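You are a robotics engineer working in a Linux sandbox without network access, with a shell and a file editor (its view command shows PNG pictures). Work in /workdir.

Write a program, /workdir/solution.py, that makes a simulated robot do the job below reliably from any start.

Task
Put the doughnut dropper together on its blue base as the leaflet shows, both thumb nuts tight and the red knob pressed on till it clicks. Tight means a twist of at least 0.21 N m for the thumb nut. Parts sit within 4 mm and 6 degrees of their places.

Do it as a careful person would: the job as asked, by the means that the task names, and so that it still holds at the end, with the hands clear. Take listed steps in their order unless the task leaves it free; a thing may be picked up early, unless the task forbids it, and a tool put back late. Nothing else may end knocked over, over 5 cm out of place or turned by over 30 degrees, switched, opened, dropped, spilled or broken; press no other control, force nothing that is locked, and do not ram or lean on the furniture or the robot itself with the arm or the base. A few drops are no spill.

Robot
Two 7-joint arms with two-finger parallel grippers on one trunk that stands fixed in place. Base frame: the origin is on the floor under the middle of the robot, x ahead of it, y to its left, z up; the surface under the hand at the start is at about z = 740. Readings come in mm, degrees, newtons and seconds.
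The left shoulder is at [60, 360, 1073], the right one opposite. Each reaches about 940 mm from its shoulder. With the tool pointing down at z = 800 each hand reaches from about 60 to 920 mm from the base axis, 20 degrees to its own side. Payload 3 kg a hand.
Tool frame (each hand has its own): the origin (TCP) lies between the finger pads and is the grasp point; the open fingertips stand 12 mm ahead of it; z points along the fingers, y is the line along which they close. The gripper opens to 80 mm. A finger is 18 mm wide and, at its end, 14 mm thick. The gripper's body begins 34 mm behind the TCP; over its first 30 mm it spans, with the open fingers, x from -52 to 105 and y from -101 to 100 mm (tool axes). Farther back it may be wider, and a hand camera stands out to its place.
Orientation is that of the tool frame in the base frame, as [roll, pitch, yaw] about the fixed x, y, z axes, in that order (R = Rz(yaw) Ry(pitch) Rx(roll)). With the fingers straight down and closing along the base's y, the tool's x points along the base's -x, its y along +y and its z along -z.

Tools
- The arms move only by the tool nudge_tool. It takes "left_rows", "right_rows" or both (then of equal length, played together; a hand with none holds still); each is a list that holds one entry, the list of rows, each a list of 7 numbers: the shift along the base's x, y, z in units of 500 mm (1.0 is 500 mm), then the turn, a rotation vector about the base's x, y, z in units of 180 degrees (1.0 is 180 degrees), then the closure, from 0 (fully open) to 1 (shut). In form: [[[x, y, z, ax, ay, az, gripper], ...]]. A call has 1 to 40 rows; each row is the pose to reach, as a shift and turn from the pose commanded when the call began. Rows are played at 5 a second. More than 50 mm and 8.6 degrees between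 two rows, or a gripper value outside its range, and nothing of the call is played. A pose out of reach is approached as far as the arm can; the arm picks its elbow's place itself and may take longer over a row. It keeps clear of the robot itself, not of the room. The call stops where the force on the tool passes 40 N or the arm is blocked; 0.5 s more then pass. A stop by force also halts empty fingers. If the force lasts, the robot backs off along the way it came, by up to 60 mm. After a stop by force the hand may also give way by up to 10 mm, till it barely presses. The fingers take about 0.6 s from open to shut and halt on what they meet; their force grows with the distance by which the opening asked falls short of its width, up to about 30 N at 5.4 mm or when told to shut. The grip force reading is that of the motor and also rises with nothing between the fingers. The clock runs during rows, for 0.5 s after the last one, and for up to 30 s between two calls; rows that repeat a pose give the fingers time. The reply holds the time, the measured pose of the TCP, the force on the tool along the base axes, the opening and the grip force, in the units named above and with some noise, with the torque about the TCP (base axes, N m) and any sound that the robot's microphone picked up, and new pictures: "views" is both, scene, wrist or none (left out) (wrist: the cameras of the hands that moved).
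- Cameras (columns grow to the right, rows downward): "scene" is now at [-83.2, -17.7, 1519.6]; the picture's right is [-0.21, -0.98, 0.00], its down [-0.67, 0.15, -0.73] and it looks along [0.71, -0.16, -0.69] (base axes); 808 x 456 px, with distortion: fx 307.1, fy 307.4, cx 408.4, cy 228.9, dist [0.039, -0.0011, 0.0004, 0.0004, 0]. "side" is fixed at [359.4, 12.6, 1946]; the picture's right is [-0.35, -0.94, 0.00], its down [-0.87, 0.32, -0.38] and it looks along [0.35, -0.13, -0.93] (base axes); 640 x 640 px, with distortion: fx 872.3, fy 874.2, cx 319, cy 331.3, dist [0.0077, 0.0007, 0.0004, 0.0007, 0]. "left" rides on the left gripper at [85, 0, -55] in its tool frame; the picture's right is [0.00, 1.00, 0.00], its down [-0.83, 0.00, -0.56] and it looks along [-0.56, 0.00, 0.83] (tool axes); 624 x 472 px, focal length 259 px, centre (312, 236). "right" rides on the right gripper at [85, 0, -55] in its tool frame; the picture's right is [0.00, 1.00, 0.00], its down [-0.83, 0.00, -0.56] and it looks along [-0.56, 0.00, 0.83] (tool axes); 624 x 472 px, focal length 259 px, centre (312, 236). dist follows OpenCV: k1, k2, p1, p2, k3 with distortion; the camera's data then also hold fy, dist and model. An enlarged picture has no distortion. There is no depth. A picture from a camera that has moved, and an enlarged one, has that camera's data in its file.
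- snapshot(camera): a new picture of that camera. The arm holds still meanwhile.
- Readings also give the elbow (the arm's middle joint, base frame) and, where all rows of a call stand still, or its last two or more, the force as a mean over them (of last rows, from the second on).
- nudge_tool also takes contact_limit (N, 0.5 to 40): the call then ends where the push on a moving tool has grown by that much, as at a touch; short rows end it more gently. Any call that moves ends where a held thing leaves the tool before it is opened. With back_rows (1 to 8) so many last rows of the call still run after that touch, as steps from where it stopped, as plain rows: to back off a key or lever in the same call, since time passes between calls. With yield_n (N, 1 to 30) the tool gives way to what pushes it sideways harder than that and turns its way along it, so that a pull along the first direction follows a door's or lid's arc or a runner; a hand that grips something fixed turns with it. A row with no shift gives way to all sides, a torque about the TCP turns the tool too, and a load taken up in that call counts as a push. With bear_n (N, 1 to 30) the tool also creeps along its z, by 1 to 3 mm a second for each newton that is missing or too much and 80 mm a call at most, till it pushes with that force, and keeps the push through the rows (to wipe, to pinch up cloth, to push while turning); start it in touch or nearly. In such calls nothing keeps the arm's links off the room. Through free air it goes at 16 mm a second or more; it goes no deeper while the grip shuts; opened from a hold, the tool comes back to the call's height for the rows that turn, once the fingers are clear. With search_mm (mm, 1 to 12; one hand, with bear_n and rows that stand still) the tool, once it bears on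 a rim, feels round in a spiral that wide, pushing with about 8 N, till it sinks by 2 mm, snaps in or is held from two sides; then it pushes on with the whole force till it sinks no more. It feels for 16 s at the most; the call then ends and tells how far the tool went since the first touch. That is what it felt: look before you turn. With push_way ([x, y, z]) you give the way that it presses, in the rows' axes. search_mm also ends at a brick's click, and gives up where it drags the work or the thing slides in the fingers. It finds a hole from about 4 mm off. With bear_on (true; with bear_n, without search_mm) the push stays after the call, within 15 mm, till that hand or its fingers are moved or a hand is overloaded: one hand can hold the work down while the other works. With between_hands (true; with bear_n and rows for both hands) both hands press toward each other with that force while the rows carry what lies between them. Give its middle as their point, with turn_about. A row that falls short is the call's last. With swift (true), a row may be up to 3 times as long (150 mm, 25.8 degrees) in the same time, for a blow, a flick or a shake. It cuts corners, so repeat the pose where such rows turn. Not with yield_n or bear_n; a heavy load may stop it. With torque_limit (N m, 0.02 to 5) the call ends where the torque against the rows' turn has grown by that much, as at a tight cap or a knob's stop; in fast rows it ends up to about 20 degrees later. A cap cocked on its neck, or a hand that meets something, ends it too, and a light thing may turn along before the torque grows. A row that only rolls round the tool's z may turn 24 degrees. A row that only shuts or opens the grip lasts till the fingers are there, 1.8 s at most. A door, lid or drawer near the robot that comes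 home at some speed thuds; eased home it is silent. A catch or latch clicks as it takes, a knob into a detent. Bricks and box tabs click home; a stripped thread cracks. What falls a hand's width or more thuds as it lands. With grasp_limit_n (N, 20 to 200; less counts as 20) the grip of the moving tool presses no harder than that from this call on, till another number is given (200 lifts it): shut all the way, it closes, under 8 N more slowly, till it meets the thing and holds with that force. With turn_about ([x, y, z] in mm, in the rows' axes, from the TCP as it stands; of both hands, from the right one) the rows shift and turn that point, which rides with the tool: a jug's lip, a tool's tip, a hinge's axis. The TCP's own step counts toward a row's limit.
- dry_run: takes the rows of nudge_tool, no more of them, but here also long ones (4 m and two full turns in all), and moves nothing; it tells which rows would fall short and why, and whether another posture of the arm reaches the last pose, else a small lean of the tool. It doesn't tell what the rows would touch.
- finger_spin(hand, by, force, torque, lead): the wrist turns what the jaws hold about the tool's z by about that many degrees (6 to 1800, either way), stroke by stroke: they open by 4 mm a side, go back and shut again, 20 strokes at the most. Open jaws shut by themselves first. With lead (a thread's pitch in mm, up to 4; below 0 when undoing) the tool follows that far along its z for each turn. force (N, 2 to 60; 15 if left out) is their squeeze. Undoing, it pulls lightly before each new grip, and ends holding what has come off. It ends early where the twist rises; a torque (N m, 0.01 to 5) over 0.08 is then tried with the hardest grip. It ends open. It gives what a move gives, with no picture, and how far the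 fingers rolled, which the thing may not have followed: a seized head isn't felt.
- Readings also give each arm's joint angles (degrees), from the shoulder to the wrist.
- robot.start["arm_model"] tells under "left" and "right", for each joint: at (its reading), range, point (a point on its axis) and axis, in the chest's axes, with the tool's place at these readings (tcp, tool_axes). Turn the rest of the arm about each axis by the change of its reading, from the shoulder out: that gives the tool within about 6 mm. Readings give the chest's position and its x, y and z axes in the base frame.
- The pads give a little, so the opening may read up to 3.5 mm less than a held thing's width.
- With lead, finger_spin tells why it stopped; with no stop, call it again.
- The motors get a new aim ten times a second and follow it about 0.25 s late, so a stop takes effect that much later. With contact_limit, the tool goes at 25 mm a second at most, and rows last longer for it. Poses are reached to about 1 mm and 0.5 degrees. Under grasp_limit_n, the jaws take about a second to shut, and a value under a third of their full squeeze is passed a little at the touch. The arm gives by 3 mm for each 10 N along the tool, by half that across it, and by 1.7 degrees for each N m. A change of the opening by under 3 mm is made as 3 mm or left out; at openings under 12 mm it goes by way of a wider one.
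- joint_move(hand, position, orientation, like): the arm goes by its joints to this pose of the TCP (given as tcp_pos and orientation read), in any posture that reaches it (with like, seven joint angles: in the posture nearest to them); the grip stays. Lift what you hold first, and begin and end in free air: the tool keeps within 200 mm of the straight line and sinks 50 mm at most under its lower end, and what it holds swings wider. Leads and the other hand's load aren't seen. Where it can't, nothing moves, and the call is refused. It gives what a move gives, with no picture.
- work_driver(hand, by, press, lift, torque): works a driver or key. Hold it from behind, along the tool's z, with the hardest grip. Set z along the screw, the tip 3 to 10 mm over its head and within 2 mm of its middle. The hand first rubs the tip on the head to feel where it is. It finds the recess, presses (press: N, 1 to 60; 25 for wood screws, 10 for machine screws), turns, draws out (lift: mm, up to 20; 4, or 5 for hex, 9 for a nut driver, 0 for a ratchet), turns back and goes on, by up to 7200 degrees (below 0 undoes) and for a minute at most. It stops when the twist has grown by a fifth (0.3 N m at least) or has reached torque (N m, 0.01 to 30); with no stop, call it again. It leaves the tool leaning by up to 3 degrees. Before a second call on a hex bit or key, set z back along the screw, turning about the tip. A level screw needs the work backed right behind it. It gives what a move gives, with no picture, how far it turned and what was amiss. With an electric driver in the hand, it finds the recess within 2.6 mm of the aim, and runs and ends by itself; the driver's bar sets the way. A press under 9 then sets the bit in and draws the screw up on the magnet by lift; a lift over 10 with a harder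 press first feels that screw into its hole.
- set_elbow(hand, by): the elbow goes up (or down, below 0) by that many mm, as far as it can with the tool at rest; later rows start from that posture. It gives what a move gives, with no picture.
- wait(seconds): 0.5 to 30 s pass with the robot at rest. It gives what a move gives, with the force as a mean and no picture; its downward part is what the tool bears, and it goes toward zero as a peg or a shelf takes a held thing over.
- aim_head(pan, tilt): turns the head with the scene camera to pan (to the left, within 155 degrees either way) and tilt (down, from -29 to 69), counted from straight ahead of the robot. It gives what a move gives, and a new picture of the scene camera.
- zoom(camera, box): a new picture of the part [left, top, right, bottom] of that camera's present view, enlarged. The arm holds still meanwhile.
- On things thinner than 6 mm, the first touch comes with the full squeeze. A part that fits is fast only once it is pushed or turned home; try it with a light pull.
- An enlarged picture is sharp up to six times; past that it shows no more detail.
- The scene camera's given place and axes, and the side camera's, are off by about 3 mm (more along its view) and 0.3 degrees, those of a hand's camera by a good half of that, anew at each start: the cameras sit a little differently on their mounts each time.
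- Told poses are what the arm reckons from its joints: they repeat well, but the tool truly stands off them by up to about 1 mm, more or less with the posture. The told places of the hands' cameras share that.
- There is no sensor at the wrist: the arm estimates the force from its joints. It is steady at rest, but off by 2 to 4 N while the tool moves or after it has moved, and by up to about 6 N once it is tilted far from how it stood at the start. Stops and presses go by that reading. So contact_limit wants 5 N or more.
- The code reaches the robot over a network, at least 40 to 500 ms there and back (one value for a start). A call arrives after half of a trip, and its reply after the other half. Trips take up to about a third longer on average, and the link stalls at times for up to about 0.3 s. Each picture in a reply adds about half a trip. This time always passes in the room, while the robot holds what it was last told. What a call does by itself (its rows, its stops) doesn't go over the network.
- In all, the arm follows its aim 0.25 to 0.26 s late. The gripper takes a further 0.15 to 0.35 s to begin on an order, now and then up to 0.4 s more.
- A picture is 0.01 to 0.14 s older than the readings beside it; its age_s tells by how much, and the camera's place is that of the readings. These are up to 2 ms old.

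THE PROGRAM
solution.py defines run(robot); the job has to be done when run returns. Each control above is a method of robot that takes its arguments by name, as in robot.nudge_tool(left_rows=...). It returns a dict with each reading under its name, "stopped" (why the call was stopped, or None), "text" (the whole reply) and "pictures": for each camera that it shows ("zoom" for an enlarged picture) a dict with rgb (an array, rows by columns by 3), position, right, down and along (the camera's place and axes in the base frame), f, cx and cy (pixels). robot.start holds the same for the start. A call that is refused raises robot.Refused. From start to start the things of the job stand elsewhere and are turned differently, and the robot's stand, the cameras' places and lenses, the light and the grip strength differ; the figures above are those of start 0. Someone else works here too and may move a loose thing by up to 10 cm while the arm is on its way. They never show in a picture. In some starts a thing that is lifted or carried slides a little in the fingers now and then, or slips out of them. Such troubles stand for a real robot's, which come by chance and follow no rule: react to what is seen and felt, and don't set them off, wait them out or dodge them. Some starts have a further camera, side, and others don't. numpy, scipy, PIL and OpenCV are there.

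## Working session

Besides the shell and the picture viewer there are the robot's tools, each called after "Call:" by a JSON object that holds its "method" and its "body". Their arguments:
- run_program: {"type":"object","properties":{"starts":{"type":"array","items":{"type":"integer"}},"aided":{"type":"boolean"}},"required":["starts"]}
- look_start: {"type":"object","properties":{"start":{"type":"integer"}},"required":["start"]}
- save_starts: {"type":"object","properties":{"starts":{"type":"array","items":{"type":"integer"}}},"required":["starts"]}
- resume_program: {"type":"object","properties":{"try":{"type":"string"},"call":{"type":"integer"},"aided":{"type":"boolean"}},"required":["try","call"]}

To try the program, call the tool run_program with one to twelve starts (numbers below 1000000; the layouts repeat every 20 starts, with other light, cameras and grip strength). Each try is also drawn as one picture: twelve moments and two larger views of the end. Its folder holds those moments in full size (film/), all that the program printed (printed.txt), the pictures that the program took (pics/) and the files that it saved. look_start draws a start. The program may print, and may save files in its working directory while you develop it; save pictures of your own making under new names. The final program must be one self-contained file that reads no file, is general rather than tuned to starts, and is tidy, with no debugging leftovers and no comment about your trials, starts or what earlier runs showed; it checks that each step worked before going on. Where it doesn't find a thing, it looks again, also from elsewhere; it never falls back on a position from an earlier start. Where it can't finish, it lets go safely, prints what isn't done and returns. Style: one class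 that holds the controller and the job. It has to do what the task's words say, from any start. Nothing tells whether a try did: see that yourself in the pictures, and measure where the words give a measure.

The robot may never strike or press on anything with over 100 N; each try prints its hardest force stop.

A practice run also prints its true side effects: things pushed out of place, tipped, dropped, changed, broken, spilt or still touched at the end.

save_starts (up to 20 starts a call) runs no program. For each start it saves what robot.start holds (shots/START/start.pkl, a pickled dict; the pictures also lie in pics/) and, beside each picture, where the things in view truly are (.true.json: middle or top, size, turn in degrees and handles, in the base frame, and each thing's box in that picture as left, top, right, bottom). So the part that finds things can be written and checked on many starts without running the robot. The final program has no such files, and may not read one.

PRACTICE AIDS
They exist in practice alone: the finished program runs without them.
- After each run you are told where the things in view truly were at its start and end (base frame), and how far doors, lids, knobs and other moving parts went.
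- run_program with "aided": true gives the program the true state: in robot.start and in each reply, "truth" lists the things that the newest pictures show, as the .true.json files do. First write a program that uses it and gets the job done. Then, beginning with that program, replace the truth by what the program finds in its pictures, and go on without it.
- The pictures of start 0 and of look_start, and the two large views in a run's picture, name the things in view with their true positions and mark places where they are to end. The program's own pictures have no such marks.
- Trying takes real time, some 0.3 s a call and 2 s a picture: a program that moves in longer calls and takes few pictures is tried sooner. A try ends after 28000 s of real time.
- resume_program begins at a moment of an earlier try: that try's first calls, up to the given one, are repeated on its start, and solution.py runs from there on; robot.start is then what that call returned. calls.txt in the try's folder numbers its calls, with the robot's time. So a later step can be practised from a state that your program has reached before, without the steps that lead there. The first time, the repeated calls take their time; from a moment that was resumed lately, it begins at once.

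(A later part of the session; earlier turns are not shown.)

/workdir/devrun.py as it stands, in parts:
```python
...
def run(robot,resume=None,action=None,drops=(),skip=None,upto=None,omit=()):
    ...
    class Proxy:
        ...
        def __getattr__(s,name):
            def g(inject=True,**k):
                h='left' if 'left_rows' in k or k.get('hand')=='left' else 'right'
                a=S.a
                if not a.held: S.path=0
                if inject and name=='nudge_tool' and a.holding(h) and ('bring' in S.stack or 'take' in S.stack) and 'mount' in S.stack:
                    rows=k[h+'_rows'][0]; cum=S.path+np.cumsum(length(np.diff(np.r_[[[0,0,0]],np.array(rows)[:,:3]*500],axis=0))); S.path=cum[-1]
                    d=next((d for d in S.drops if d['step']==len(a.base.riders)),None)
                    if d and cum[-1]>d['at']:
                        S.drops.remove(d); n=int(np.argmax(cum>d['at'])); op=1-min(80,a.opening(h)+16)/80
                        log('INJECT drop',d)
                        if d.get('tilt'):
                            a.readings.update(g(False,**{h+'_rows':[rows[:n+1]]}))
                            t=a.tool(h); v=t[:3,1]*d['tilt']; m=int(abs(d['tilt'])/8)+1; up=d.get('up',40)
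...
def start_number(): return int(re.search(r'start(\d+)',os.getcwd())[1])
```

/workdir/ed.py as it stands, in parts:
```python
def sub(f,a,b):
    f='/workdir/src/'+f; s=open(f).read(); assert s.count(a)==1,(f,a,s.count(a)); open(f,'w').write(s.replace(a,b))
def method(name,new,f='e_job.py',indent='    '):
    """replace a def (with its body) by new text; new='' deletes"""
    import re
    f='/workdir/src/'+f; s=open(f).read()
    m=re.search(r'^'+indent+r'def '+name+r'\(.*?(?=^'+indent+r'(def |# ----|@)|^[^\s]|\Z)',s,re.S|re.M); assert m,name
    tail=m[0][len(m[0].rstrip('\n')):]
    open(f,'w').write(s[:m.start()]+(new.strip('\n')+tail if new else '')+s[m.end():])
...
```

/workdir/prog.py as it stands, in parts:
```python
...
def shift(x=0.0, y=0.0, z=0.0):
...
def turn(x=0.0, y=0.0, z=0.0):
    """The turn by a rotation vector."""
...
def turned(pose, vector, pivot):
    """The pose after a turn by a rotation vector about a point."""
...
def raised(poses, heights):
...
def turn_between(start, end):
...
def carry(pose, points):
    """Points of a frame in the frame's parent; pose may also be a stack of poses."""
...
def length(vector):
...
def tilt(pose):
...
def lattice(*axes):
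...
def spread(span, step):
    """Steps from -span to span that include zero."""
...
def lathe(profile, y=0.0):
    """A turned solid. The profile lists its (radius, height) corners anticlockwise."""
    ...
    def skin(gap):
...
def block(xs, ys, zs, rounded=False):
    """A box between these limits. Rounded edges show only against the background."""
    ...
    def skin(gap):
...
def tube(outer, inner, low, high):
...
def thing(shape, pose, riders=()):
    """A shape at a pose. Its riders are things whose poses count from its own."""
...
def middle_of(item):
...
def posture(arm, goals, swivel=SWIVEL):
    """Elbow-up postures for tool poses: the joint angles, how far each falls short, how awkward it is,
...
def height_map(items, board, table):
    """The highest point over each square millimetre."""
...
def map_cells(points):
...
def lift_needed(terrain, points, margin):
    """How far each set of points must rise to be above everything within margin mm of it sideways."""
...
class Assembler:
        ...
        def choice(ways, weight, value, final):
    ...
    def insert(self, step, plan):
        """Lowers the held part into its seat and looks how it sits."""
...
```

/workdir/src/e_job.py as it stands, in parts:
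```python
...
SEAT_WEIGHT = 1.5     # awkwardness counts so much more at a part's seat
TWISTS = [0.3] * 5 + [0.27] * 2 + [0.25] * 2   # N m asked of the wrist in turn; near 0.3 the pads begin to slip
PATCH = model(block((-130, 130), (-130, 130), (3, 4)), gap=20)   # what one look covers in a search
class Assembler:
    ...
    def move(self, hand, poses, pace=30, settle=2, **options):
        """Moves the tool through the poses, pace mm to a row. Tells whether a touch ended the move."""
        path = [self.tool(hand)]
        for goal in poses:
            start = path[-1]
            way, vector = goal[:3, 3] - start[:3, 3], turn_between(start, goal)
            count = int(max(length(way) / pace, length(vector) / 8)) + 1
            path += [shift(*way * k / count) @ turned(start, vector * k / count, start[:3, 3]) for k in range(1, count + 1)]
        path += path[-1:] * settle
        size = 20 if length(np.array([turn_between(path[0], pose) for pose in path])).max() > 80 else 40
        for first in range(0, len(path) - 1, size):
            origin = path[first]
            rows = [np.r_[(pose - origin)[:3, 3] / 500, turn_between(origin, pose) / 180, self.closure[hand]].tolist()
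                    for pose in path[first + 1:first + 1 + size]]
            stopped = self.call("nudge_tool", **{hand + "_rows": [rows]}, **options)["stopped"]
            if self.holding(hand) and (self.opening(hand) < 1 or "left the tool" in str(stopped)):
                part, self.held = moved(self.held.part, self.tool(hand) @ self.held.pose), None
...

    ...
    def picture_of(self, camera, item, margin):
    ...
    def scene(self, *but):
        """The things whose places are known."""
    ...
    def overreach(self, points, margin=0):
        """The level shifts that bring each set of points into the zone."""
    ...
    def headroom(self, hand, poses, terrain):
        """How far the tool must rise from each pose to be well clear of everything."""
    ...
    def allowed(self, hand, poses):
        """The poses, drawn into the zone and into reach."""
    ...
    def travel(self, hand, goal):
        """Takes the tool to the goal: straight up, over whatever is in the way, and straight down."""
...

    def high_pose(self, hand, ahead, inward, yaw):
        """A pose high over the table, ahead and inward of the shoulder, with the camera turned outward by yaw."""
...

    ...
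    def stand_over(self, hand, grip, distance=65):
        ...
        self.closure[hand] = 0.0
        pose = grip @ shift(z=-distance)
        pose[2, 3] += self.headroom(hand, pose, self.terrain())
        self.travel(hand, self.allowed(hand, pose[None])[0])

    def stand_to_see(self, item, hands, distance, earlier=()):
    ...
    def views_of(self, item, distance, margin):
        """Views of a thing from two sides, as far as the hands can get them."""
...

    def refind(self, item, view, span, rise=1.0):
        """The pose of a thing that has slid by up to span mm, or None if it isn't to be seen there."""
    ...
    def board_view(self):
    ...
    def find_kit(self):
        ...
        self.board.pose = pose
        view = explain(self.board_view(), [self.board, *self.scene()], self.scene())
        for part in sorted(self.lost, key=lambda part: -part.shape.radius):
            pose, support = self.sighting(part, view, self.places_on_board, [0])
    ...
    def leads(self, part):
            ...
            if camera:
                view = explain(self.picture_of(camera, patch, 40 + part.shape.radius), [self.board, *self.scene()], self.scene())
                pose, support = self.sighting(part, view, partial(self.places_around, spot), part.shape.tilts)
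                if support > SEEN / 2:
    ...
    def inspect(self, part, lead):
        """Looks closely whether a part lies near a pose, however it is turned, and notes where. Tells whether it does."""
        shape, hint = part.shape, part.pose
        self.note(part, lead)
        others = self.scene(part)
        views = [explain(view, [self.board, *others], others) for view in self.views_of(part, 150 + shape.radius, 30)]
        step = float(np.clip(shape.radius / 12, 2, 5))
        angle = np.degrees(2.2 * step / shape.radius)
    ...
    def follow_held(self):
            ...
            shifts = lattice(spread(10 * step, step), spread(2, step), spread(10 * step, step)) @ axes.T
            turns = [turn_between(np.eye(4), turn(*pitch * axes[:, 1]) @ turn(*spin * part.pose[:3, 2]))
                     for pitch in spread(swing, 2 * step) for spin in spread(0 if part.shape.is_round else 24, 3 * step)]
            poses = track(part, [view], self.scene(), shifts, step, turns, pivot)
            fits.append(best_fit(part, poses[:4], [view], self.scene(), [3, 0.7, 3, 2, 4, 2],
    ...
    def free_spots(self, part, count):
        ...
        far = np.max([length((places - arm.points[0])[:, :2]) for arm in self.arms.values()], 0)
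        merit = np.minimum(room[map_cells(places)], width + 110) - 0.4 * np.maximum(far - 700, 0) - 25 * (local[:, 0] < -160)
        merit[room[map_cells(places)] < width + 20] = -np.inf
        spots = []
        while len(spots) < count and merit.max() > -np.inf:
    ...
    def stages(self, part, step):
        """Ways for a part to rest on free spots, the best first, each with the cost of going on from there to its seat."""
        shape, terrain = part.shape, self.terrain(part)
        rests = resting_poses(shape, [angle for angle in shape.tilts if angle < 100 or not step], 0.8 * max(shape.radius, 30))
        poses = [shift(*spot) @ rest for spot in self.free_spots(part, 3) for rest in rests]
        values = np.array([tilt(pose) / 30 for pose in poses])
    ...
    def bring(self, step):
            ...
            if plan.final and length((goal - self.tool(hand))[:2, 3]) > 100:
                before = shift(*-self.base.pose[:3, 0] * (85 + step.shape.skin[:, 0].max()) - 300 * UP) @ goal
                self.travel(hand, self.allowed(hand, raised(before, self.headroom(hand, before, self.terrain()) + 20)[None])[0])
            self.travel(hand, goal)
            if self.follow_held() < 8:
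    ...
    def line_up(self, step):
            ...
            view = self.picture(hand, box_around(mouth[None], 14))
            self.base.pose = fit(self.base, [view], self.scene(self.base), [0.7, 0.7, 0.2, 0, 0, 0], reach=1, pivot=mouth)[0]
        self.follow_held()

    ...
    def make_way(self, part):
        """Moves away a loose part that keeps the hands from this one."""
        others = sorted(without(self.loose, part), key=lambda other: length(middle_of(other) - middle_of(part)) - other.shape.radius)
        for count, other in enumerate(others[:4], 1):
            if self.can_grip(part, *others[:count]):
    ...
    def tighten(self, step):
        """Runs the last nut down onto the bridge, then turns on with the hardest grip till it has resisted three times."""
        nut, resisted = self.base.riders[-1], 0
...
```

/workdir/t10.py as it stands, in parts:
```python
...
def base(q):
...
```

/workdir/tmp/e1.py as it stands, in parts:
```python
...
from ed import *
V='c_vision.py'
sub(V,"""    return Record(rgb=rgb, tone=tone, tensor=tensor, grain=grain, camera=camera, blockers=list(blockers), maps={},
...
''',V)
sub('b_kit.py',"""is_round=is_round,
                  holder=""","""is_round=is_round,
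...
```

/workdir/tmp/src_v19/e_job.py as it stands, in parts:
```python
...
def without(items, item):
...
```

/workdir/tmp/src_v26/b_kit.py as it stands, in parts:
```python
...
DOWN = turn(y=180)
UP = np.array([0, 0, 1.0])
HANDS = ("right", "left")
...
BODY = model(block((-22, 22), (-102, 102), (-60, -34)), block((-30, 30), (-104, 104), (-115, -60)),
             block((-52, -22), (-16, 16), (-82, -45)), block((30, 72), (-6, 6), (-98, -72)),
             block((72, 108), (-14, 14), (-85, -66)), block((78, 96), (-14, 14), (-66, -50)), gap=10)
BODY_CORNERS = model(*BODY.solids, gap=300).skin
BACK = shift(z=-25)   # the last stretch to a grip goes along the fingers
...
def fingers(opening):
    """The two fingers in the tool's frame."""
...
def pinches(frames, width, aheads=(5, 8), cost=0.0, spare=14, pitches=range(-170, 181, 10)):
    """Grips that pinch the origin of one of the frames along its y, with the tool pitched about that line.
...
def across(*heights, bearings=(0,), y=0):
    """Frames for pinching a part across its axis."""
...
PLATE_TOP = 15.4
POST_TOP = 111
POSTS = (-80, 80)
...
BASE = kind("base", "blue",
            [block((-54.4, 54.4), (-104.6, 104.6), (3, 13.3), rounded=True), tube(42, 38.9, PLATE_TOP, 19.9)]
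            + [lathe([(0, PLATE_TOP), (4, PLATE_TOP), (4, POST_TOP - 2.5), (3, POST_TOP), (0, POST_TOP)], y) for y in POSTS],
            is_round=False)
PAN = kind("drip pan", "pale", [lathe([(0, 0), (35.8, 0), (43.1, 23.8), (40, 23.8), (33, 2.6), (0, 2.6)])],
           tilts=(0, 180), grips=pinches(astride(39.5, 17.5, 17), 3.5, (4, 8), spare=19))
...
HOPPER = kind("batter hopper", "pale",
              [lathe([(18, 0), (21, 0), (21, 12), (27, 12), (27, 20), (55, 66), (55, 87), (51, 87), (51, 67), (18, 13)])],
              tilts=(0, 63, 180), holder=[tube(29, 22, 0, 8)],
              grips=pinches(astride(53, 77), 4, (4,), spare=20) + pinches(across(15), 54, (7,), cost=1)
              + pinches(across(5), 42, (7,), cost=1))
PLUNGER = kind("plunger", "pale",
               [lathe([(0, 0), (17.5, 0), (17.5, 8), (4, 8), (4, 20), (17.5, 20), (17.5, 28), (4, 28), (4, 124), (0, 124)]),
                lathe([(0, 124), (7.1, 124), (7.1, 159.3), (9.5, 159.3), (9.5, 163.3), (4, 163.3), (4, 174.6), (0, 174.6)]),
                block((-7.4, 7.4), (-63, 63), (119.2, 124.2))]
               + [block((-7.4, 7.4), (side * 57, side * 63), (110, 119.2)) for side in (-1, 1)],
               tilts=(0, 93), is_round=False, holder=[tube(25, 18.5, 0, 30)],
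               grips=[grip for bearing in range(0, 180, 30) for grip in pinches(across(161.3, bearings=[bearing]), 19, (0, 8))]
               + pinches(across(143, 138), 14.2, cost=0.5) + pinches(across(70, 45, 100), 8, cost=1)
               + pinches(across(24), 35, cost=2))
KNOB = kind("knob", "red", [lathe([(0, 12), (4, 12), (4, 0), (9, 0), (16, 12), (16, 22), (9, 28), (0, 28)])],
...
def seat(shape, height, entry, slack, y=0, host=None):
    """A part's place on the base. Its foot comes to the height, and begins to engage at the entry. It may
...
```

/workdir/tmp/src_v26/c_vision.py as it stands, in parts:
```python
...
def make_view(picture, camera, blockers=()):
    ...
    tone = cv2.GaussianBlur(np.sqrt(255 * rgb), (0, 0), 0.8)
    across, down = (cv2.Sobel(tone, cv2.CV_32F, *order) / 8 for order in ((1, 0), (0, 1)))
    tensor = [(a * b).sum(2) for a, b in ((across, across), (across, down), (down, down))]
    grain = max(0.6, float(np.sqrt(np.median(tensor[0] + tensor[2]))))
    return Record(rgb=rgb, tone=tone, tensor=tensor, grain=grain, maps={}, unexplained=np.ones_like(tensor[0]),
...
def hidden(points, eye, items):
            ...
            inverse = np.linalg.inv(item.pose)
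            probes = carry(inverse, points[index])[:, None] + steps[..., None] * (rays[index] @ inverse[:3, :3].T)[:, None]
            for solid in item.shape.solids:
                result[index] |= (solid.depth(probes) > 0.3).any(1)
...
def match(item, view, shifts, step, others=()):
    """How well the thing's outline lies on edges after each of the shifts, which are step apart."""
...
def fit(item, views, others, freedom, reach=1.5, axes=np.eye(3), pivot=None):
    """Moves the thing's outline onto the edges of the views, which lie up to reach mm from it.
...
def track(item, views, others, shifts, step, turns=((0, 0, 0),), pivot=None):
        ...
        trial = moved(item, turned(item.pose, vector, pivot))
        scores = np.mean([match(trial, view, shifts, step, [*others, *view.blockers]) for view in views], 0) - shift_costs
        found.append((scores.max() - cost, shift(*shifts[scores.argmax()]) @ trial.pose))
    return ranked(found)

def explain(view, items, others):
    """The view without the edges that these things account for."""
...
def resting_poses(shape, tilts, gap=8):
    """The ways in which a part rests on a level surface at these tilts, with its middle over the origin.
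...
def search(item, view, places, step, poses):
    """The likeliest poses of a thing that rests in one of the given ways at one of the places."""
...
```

```bash
cd /workdir; python3 nomtest.py 027_start215 027_start222 > tmp/nom_before.txt; python3 - <<'E'
from ed import *
K='b_kit.py'; V='c_vision.py'; J='e_job.py'
sub(K,'''            [block((-54.4, 54.4), (-104.6, 104.6), (3, 13.3), rounded=True), tube(42, 38.9, PLATE_TOP, 19.9)]
            + [lathe([(0, PLATE_TOP), (4, PLATE_TOP), (4, POST_TOP - 2.5), (3, POST_TOP), (0, POST_TOP)], y) for y in POSTS],
''','''            [block((-54.4, 54.4), (-104.6, 104.6), (3, 13.3), rounded=True), tube(42, 38.9, PLATE_TOP, 19.9)]
            + [lathe([(0, PLATE_TOP), (4, PLATE_TOP), (4, POST_TOP - 2.5), (3, POST_TOP), (0, POST_TOP)], y)
               for y in POSTS],
''')
sub(K,'''              [lathe([(18, 0), (21, 0), (21, 12), (27, 12), (27, 20), (55, 66), (55, 87), (51, 87), (51, 67), (18, 13)])],
''','''              [lathe([(18, 0), (21, 0), (21, 12), (27, 12), (27, 20), (55, 66), (55, 87), (51, 87), (51, 67),
                      (18, 13)])],
''')
sub(K,'''               [lathe([(0, 0), (17.5, 0), (17.5, 8), (4, 8), (4, 20), (17.5, 20), (17.5, 28), (4, 28), (4, 124), (0, 124)]),
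                lathe([(0, 124), (7.1, 124), (7.1, 159.3), (9.5, 159.3), (9.5, 163.3), (4, 163.3), (4, 174.6), (0, 174.6)]),
''','''               [lathe([(0, 0), (17.5, 0), (17.5, 8), (4, 8), (4, 20), (17.5, 20), (17.5, 28), (4, 28), (4, 124),
                       (0, 124)]),
                lathe([(0, 124), (7.1, 124), (7.1, 159.3), (9.5, 159.3), (9.5, 163.3), (4, 163.3), (4, 174.6),
                       (0, 174.6)]),
''')
sub(K,'''               grips=[grip for bearing in range(0, 180, 30) for grip in pinches(across(161.3, bearings=[bearing]), 19, (0, 8))]
''','''               grips=[grip for bearing in range(0, 180, 30)
                      for grip in pinches(across(161.3, bearings=[bearing]), 19, (0, 8))]
''')
sub(V,'''    across, down = (cv2.Sobel(tone, cv2.CV_32F, *order) / 8 for order in ((1, 0), (0, 1)))
    tensor = [(a * b).sum(2) for a, b in ((across, across), (across, down), (down, down))]
''','''    dx, dy = (cv2.Sobel(tone, cv2.CV_32F, *order) / 8 for order in ((1, 0), (0, 1)))
    tensor = [(a * b).sum(2) for a, b in ((dx, dx), (dx, dy), (dy, dy))]
''')
sub(V,'''            probes = carry(inverse, points[index])[:, None] + steps[..., None] * (rays[index] @ inverse[:3, :3].T)[:, None]
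''','''            starts, ways = carry(inverse, points[index]), rays[index] @ inverse[:3, :3].T
            probes = starts[:, None] + steps[..., None] * ways[:, None]
''')
sub(V,'''        scores = np.mean([match(trial, view, shifts, step, [*others, *view.blockers]) for view in views], 0) - shift_costs
''','''        scores = np.mean([match(trial, view, shifts, step, [*others, *view.blockers]) for view in views], 0)
        scores -= shift_costs
''')
sub(J,'''TWISTS = [0.3] * 5 + [0.27] * 2 + [0.25] * 2   # N m asked of the wrist in turn; near 0.3 the pads begin to slip''',
'''TWISTS = [0.3] * 5 + [0.27] * 2 + [0.25] * 2   # N m asked of the wrist in turn; 0.21 counts as tight''')
sub(J,'''            path += [shift(*way * k / count) @ turned(start, vector * k / count, start[:3, 3]) for k in range(1, count + 1)]
''','''            path += [shift(*way * share) @ turned(start, vector * share, start[:3, 3])
                     for share in np.arange(1, count + 1) / count]
''')
sub(J,'''                view = explain(self.picture_of(camera, patch, 40 + part.shape.radius), [self.board, *self.scene()], self.scene())
''','''                view = self.beyond_known(self.picture_of(camera, patch, 40 + part.shape.radius))
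''')
sub(J,'''        view = explain(self.board_view(), [self.board, *self.scene()], self.scene())
''','''        view = self.beyond_known(self.board_view())
''')
sub(J,'''        others = self.scene(part)
        views = [explain(view, [self.board, *others], others) for view in self.views_of(part, 150 + shape.radius, 30)]
''','''        views = [self.beyond_known(view, part) for view in self.views_of(part, 150 + shape.radius, 30)]
''')
sub(J,'''        """Looks closely whether a part lies near a pose, however it is turned, and notes where. Tells whether it does."""''',
'''        """Tells from a close look whether a part lies near a pose, however it is turned, and notes where."""''')
sub(J,'''    def refind(self, item, view, span, rise=1.0):''','''    def beyond_known(self, view, *but):
        """The view without the edges of the things whose places are known."""
        return explain(view, [self.board, *self.scene(*but)], self.scene(*but))

    def refind(self, item, view, span, rise=1.0):''')
sub(J,'''            turns = [turn_between(np.eye(4), turn(*pitch * axes[:, 1]) @ turn(*spin * part.pose[:3, 2]))
                     for pitch in spread(swing, 2 * step) for spin in spread(0 if part.shape.is_round else 24, 3 * step)]
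''','''            angles = lattice(spread(swing, 2 * step), spread(0 if part.shape.is_round else 24, 3 * step))
            turns = [turn_between(np.eye(4), turn(*pitch * axes[:, 1]) @ turn(*spin * part.pose[:3, 2]))
                     for pitch, spin in angles]
''')
method('ways','''    def room_for(self, tools, tips, own, terrain, slack):
        """How far each tool pose is best lifted, by slack mm at the most, and what its lack of room costs.

        tips holds the points of each pose's fingers, and own is the height map of the part that they grip."""
        body, tips = (np.stack([carry(tools, points), carry(tools @ BACK, points)]) for points in (BODY.skin, tips))

        def lift(body_margin, tip_margin, tip_gap):
            return np.maximum(lift_needed(terrain, body, body_margin) + body_margin - 2,
                              lift_needed(terrain, tips, tip_margin) + tip_gap).max(0)

        roomy, tight, bare = lift(12, 6, 0.5), lift(5, 2, 0.5), lift(3, 0, -1.2)
        lifts = np.where(tight < slack, np.maximum(tight, 0), 0)
        costs = 0.7 * (roomy > lifts) + 4 * (tight > lifts) + (lifts > 0) * (1.5 + lifts / 12)
        costs[(bare > lifts) | self.overreach(body).any((0, 2))] = np.inf
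        costs[np.maximum(lift_needed(own, body[1], 2), lift_needed(own, tips[1], 2)) >= 0] = np.inf
        return lifts, costs

    def arm_costs(self, hand, tools, rises, terrain):
        """How awkward it is for an arm to reach each of the tool poses and to rise from there."""
        low, high = (posture(self.arms[hand], poses) for poses in (tools, raised(tools, rises)))
        blocked = (lift_needed(terrain, low.line, 55) > -55) | self.overreach(low.line, 55).any(1)
        return np.where(blocked | (np.maximum(low.short, high.short) > 1), np.inf, np.maximum(low.strain, high.strain))

    def ways(self, shape, pose, terrain, grips, rise=45, slack=0):
        """For each hand (rows) and grip, the least awkward way of holding a part at a pose and rising from there.

        The part may be turned by its symmetries, and held up to slack mm higher. Gives costs, lifts and its poses."""
        size = len(HANDS), len(grips)
        best = Record(costs=np.full(size, np.inf), lifts=np.zeros(size), poses=np.zeros((*size, 4, 4)))
        level = pose[:3, :3].T @ UP
        if shape.is_round and abs(level[2]) < 0.999:
            pose = pose @ turn(z=np.degrees(np.arctan2(level[1], level[0])))
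        parts = pose @ shape.symmetries
        tools = parts @ np.array([grip.pose for grip in grips])[:, None]
        above = lift_needed(terrain, carry(tools, BODY_CORNERS), 0) < slack
        which, spin = np.nonzero(above & (tilt(tools @ DOWN) < 76))
        if not len(which):
            return best
        tools, tips = tools[which, spin], np.array([fingers(grip.opening).skin for grip in grips])[which]
        lifts, costs = self.room_for(tools, tips, height_map([thing(shape, pose)], None, 0), terrain, slack)
        costs += (tilt(tools @ DOWN) / 30) ** 2
        for failed in self.failed_grips:
            alike = (tools[:, :3, 2] @ failed[:3, 2] > 0.95) & (tools[:, :3, 0] @ failed[:3, 0] > 0.9)
            costs += 4 * (alike & (length((tools - failed)[:, :3, 3]) < 20))
        tools, which, spin, lifts, costs = (values[costs < np.inf] for values in (tools, which, spin, lifts, costs))
        for row, hand in enumerate(HANDS if len(costs) else ()):
            totals = costs + self.arm_costs(hand, raised(tools, lifts), np.maximum(rise - lifts, 0), terrain)
            for k in np.argsort(-totals):
                best.costs[row, which[k]], best.lifts[row, which[k]] = totals[k], lifts[k]
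                best.poses[row, which[k]] = raised(parts[spin[k]], lifts[k])
        return best
''')
sub(J,'''        merit = np.minimum(room[map_cells(places)], width + 110) - 0.4 * np.maximum(far - 700, 0) - 25 * (local[:, 0] < -160)
        merit[room[map_cells(places)] < width + 20] = -np.inf
''','''        spare = room[map_cells(places)] - width
        merit = np.minimum(spare, 110) - 0.4 * np.maximum(far - 700, 0) - 25 * (local[:, 0] < -160)
        merit[spare < 20] = -np.inf
''')
sub(J,'''        """Ways for a part to rest on free spots, the best first, each with the cost of going on from there to its seat."""
        shape, terrain = part.shape, self.terrain(part)
        rests = resting_poses(shape, [angle for angle in shape.tilts if angle < 100 or not step], 0.8 * max(shape.radius, 30))
''','''        """Ways for a part to rest on free spots, the best first, each with the cost of going on to its seat."""
        shape, terrain = part.shape, self.terrain(part)
        tilts = [angle for angle in shape.tilts if angle < 100 or not step]
        rests = resting_poses(shape, tilts, 0.8 * max(shape.radius, 30))
''')
sub(J,'''                before = shift(*-self.base.pose[:3, 0] * (85 + step.shape.skin[:, 0].max()) - 300 * UP) @ goal
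                self.travel(hand, self.allowed(hand, raised(before, self.headroom(hand, before, self.terrain()) + 20)[None])[0])
''','''                before = shift(*-self.base.pose[:3, 0] * (85 + step.shape.skin[:, 0].max()) - 300 * UP) @ goal
                self.travel_over(hand, before, 20)
''')
sub(J,'''        pose = grip @ shift(z=-distance)
        pose[2, 3] += self.headroom(hand, pose, self.terrain())
        self.travel(hand, self.allowed(hand, pose[None])[0])
''','''        self.travel_over(hand, grip @ shift(z=-distance))
''')
sub(J,'''    def high_pose(self, hand, ahead, inward, yaw):''','''    def travel_over(self, hand, pose, spare=0):
        """Takes the tool as near to a pose as it can come while it is well clear of everything, with mm to spare."""
        pose = raised(pose, self.headroom(hand, pose, self.terrain()) + spare)
        self.travel(hand, self.allowed(hand, pose[None])[0])

    def high_pose(self, hand, ahead, inward, yaw):''')
sub(J,'''            self.base.pose = fit(self.base, [view], self.scene(self.base), [0.7, 0.7, 0.2, 0, 0, 0], reach=1, pivot=mouth)[0]
''','''            freedom = 0.7, 0.7, 0.2, 0, 0, 0
            self.base.pose = fit(self.base, [view], self.scene(self.base), freedom, reach=1, pivot=mouth)[0]
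''')
sub(J,'''        others = sorted(without(self.loose, part), key=lambda other: length(middle_of(other) - middle_of(part)) - other.shape.radius)
''','''        others = without(self.loose, part)
        others.sort(key=lambda other: length(middle_of(other) - middle_of(part)) - other.shape.radius)
''')
sub(J,'''        return abs(float(re.search(r"rolled: *(-?[\\d.]+)", reply["text"])[1])), "rose to the torque" in str(reply["stopped"])
''','''        rolled = re.search(r"rolled: *-?([\\d.]+)", reply["text"])
        return float(rolled[1]) if rolled else 0.0, "rose to the torque" in str(reply["stopped"])
''')
sub(J,'''        """Runs the last nut down onto the bridge, then turns on with the hardest grip till it has resisted three times."""''',
'''        """Runs the last nut down to the bridge, then turns it with the hardest grip till it has resisted thrice."""''')
E
bash build.sh; awk 'length>120 {print FILENAME":"FNR": "$0}' src/*.py; python3 nomtest.py 027_start215 027_start222 > tmp/nom_after.txt; diff <(sed 's/ [0-9]*s$//' tmp/nom_before.txt) <(sed 's/ [0-9]*s$//' tmp/nom_after.txt) && echo same; cat tmp/nom_after.txt
```

```text
same
027_start215 drip pan right final c1.2 w3.5 [-0.  40.7 21.3] (-270, 17) (59, 17) up0 1s
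027_start215 spacer tube right final c1.5 w22 [-0.9  0.  65.9] (60, 10) (29, 10) up0 3s
027_start215 spacer tube left final c2.5 w22 [-1.7  0.  65.7] (15, 20) (-61, 20) up0 2s
027_start215 bridge plate right final c0.3 w70 [-0. -0.  7.] (90, 0) (89, 0) up0 1s
027_start215 thumb nut right final c0.1 w28 [-0.  0. 15.] (90, 0) (29, 0) up0 2s
027_start215 thumb nut right final c0.1 w28 [-0.  0. 15.] (45, 0) (45, 0) up0 2s
027_start215 forming sleeve right final c0.1 w59 [-0.   0.  45.5] (-15, 0) (29, 0) up0 2s
027_start215 batter hopper left final c1.4 w4 [-1.4 53.  80.8] (-30, 20) (-1, 20) up0 1s
027_start215 plunger right final c0.4 w19 [  0.    0.  161.3] (-90, 0) (0, 0) up0 1s
027_start215 knob right final c0.0 w32 [-0.  0. 19.] (15, 0) (30, 0) up0 3s
027_start222 drip pan right final c1.6 w3.5 [ 0.7 40.7 21.3] (75, 20) (73, 20) up0 1s
027_start222 spacer tube right final c1.1 w22 [-0.  0. 66.] (45, 0) (28, 0) up0 3s
027_start222 spacer tube right final c1.5 w22 [-0.9  0.  65.9] (30, 10) (28, 10) up0 2s
027_start222 bridge plate right final c0.4 w70 [-0. -0.  7.] (87, 0) (88, 0) up0 1s
027_start222 thumb nut right final c0.1 w28 [-0.  0. 15.] (0, 0) (28, 0) up0 2s
027_start222 thumb nut right final c0.0 w28 [-0.  0. 15.] (30, 0) (28, 0) up0 2s
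027_start222 forming sleeve right final c0.0 w59 [-0.   0.  45.5] (-15, 0) (28, 0) up0 2s
027_start222 batter hopper right final c1.6 w4 [ 1.4 53.  80.8] (-195, 20) (43, 20) up0 1s
027_start222 plunger right final c0.1 w19 [  0.    0.  161.3] (-63, 0) (28, 0) up0 1s
027_start222 knob right final c0.0 w32 [-0.  0. 19.] (0, 0) (27, 0) up0 3s
```

```bash
cd /workdir; sed -i "s/('bring' in S.stack or 'take' in S.stack)/('bring' in S.stack or 'take' in S.stack or 'insert' in S.stack)/" devrun.py; cat > inject_solution.py <<'E'
import sys; sys.path.insert(0,'/workdir')
import numpy as np, devrun
TOTAL=[480,400,330,440,400,270,380,520,600,620]
def run(robot):
    n=devrun.start_number(); rng=np.random.default_rng(n)
    steps=sorted(rng.choice(10,4,replace=False))
    drops=[dict(step=int(k),at=int(rng.uniform(25,TOTAL[k]+30))) for k in steps]
    for d in drops:
        if rng.uniform()<0.2 and d['at']<TOTAL[d['step']]-120: d.update(tilt=int(rng.choice([-30,-20,20,30])),up=30)
    devrun.run(robot,drops=drops,omit=['tighten'],upto=[2,3,4,5,6,8,10,11,12,13][steps[-1]])
E
cp inject_solution.py solution.py; cat > dig.sh <<'E'
# usage: dig.sh RUN  -> digest
for d in /workdir/runs/$1*/; do echo "== $(basename $d)"; grep -E "INJECT|TRUTH moved|TROUBLE|STAGE|make_way|shove|-> inspect|END|CRASH" $d/out.txt | sed -E 's/ +/ /g; s/\[ /[/g; s/yaw\/lean.*//; s/ yaw -?[0-9.]+//; s/\.0([],])/\1/g; s/TRUTH moved/T/; s/INJECT drop/INJ/' | awk '{k=$0; sub(/^\[[0-9]+\] /,"",k); if(k!=p) print; p=k}' | cut -c1-110; done
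E
```

```text
(no output)
```

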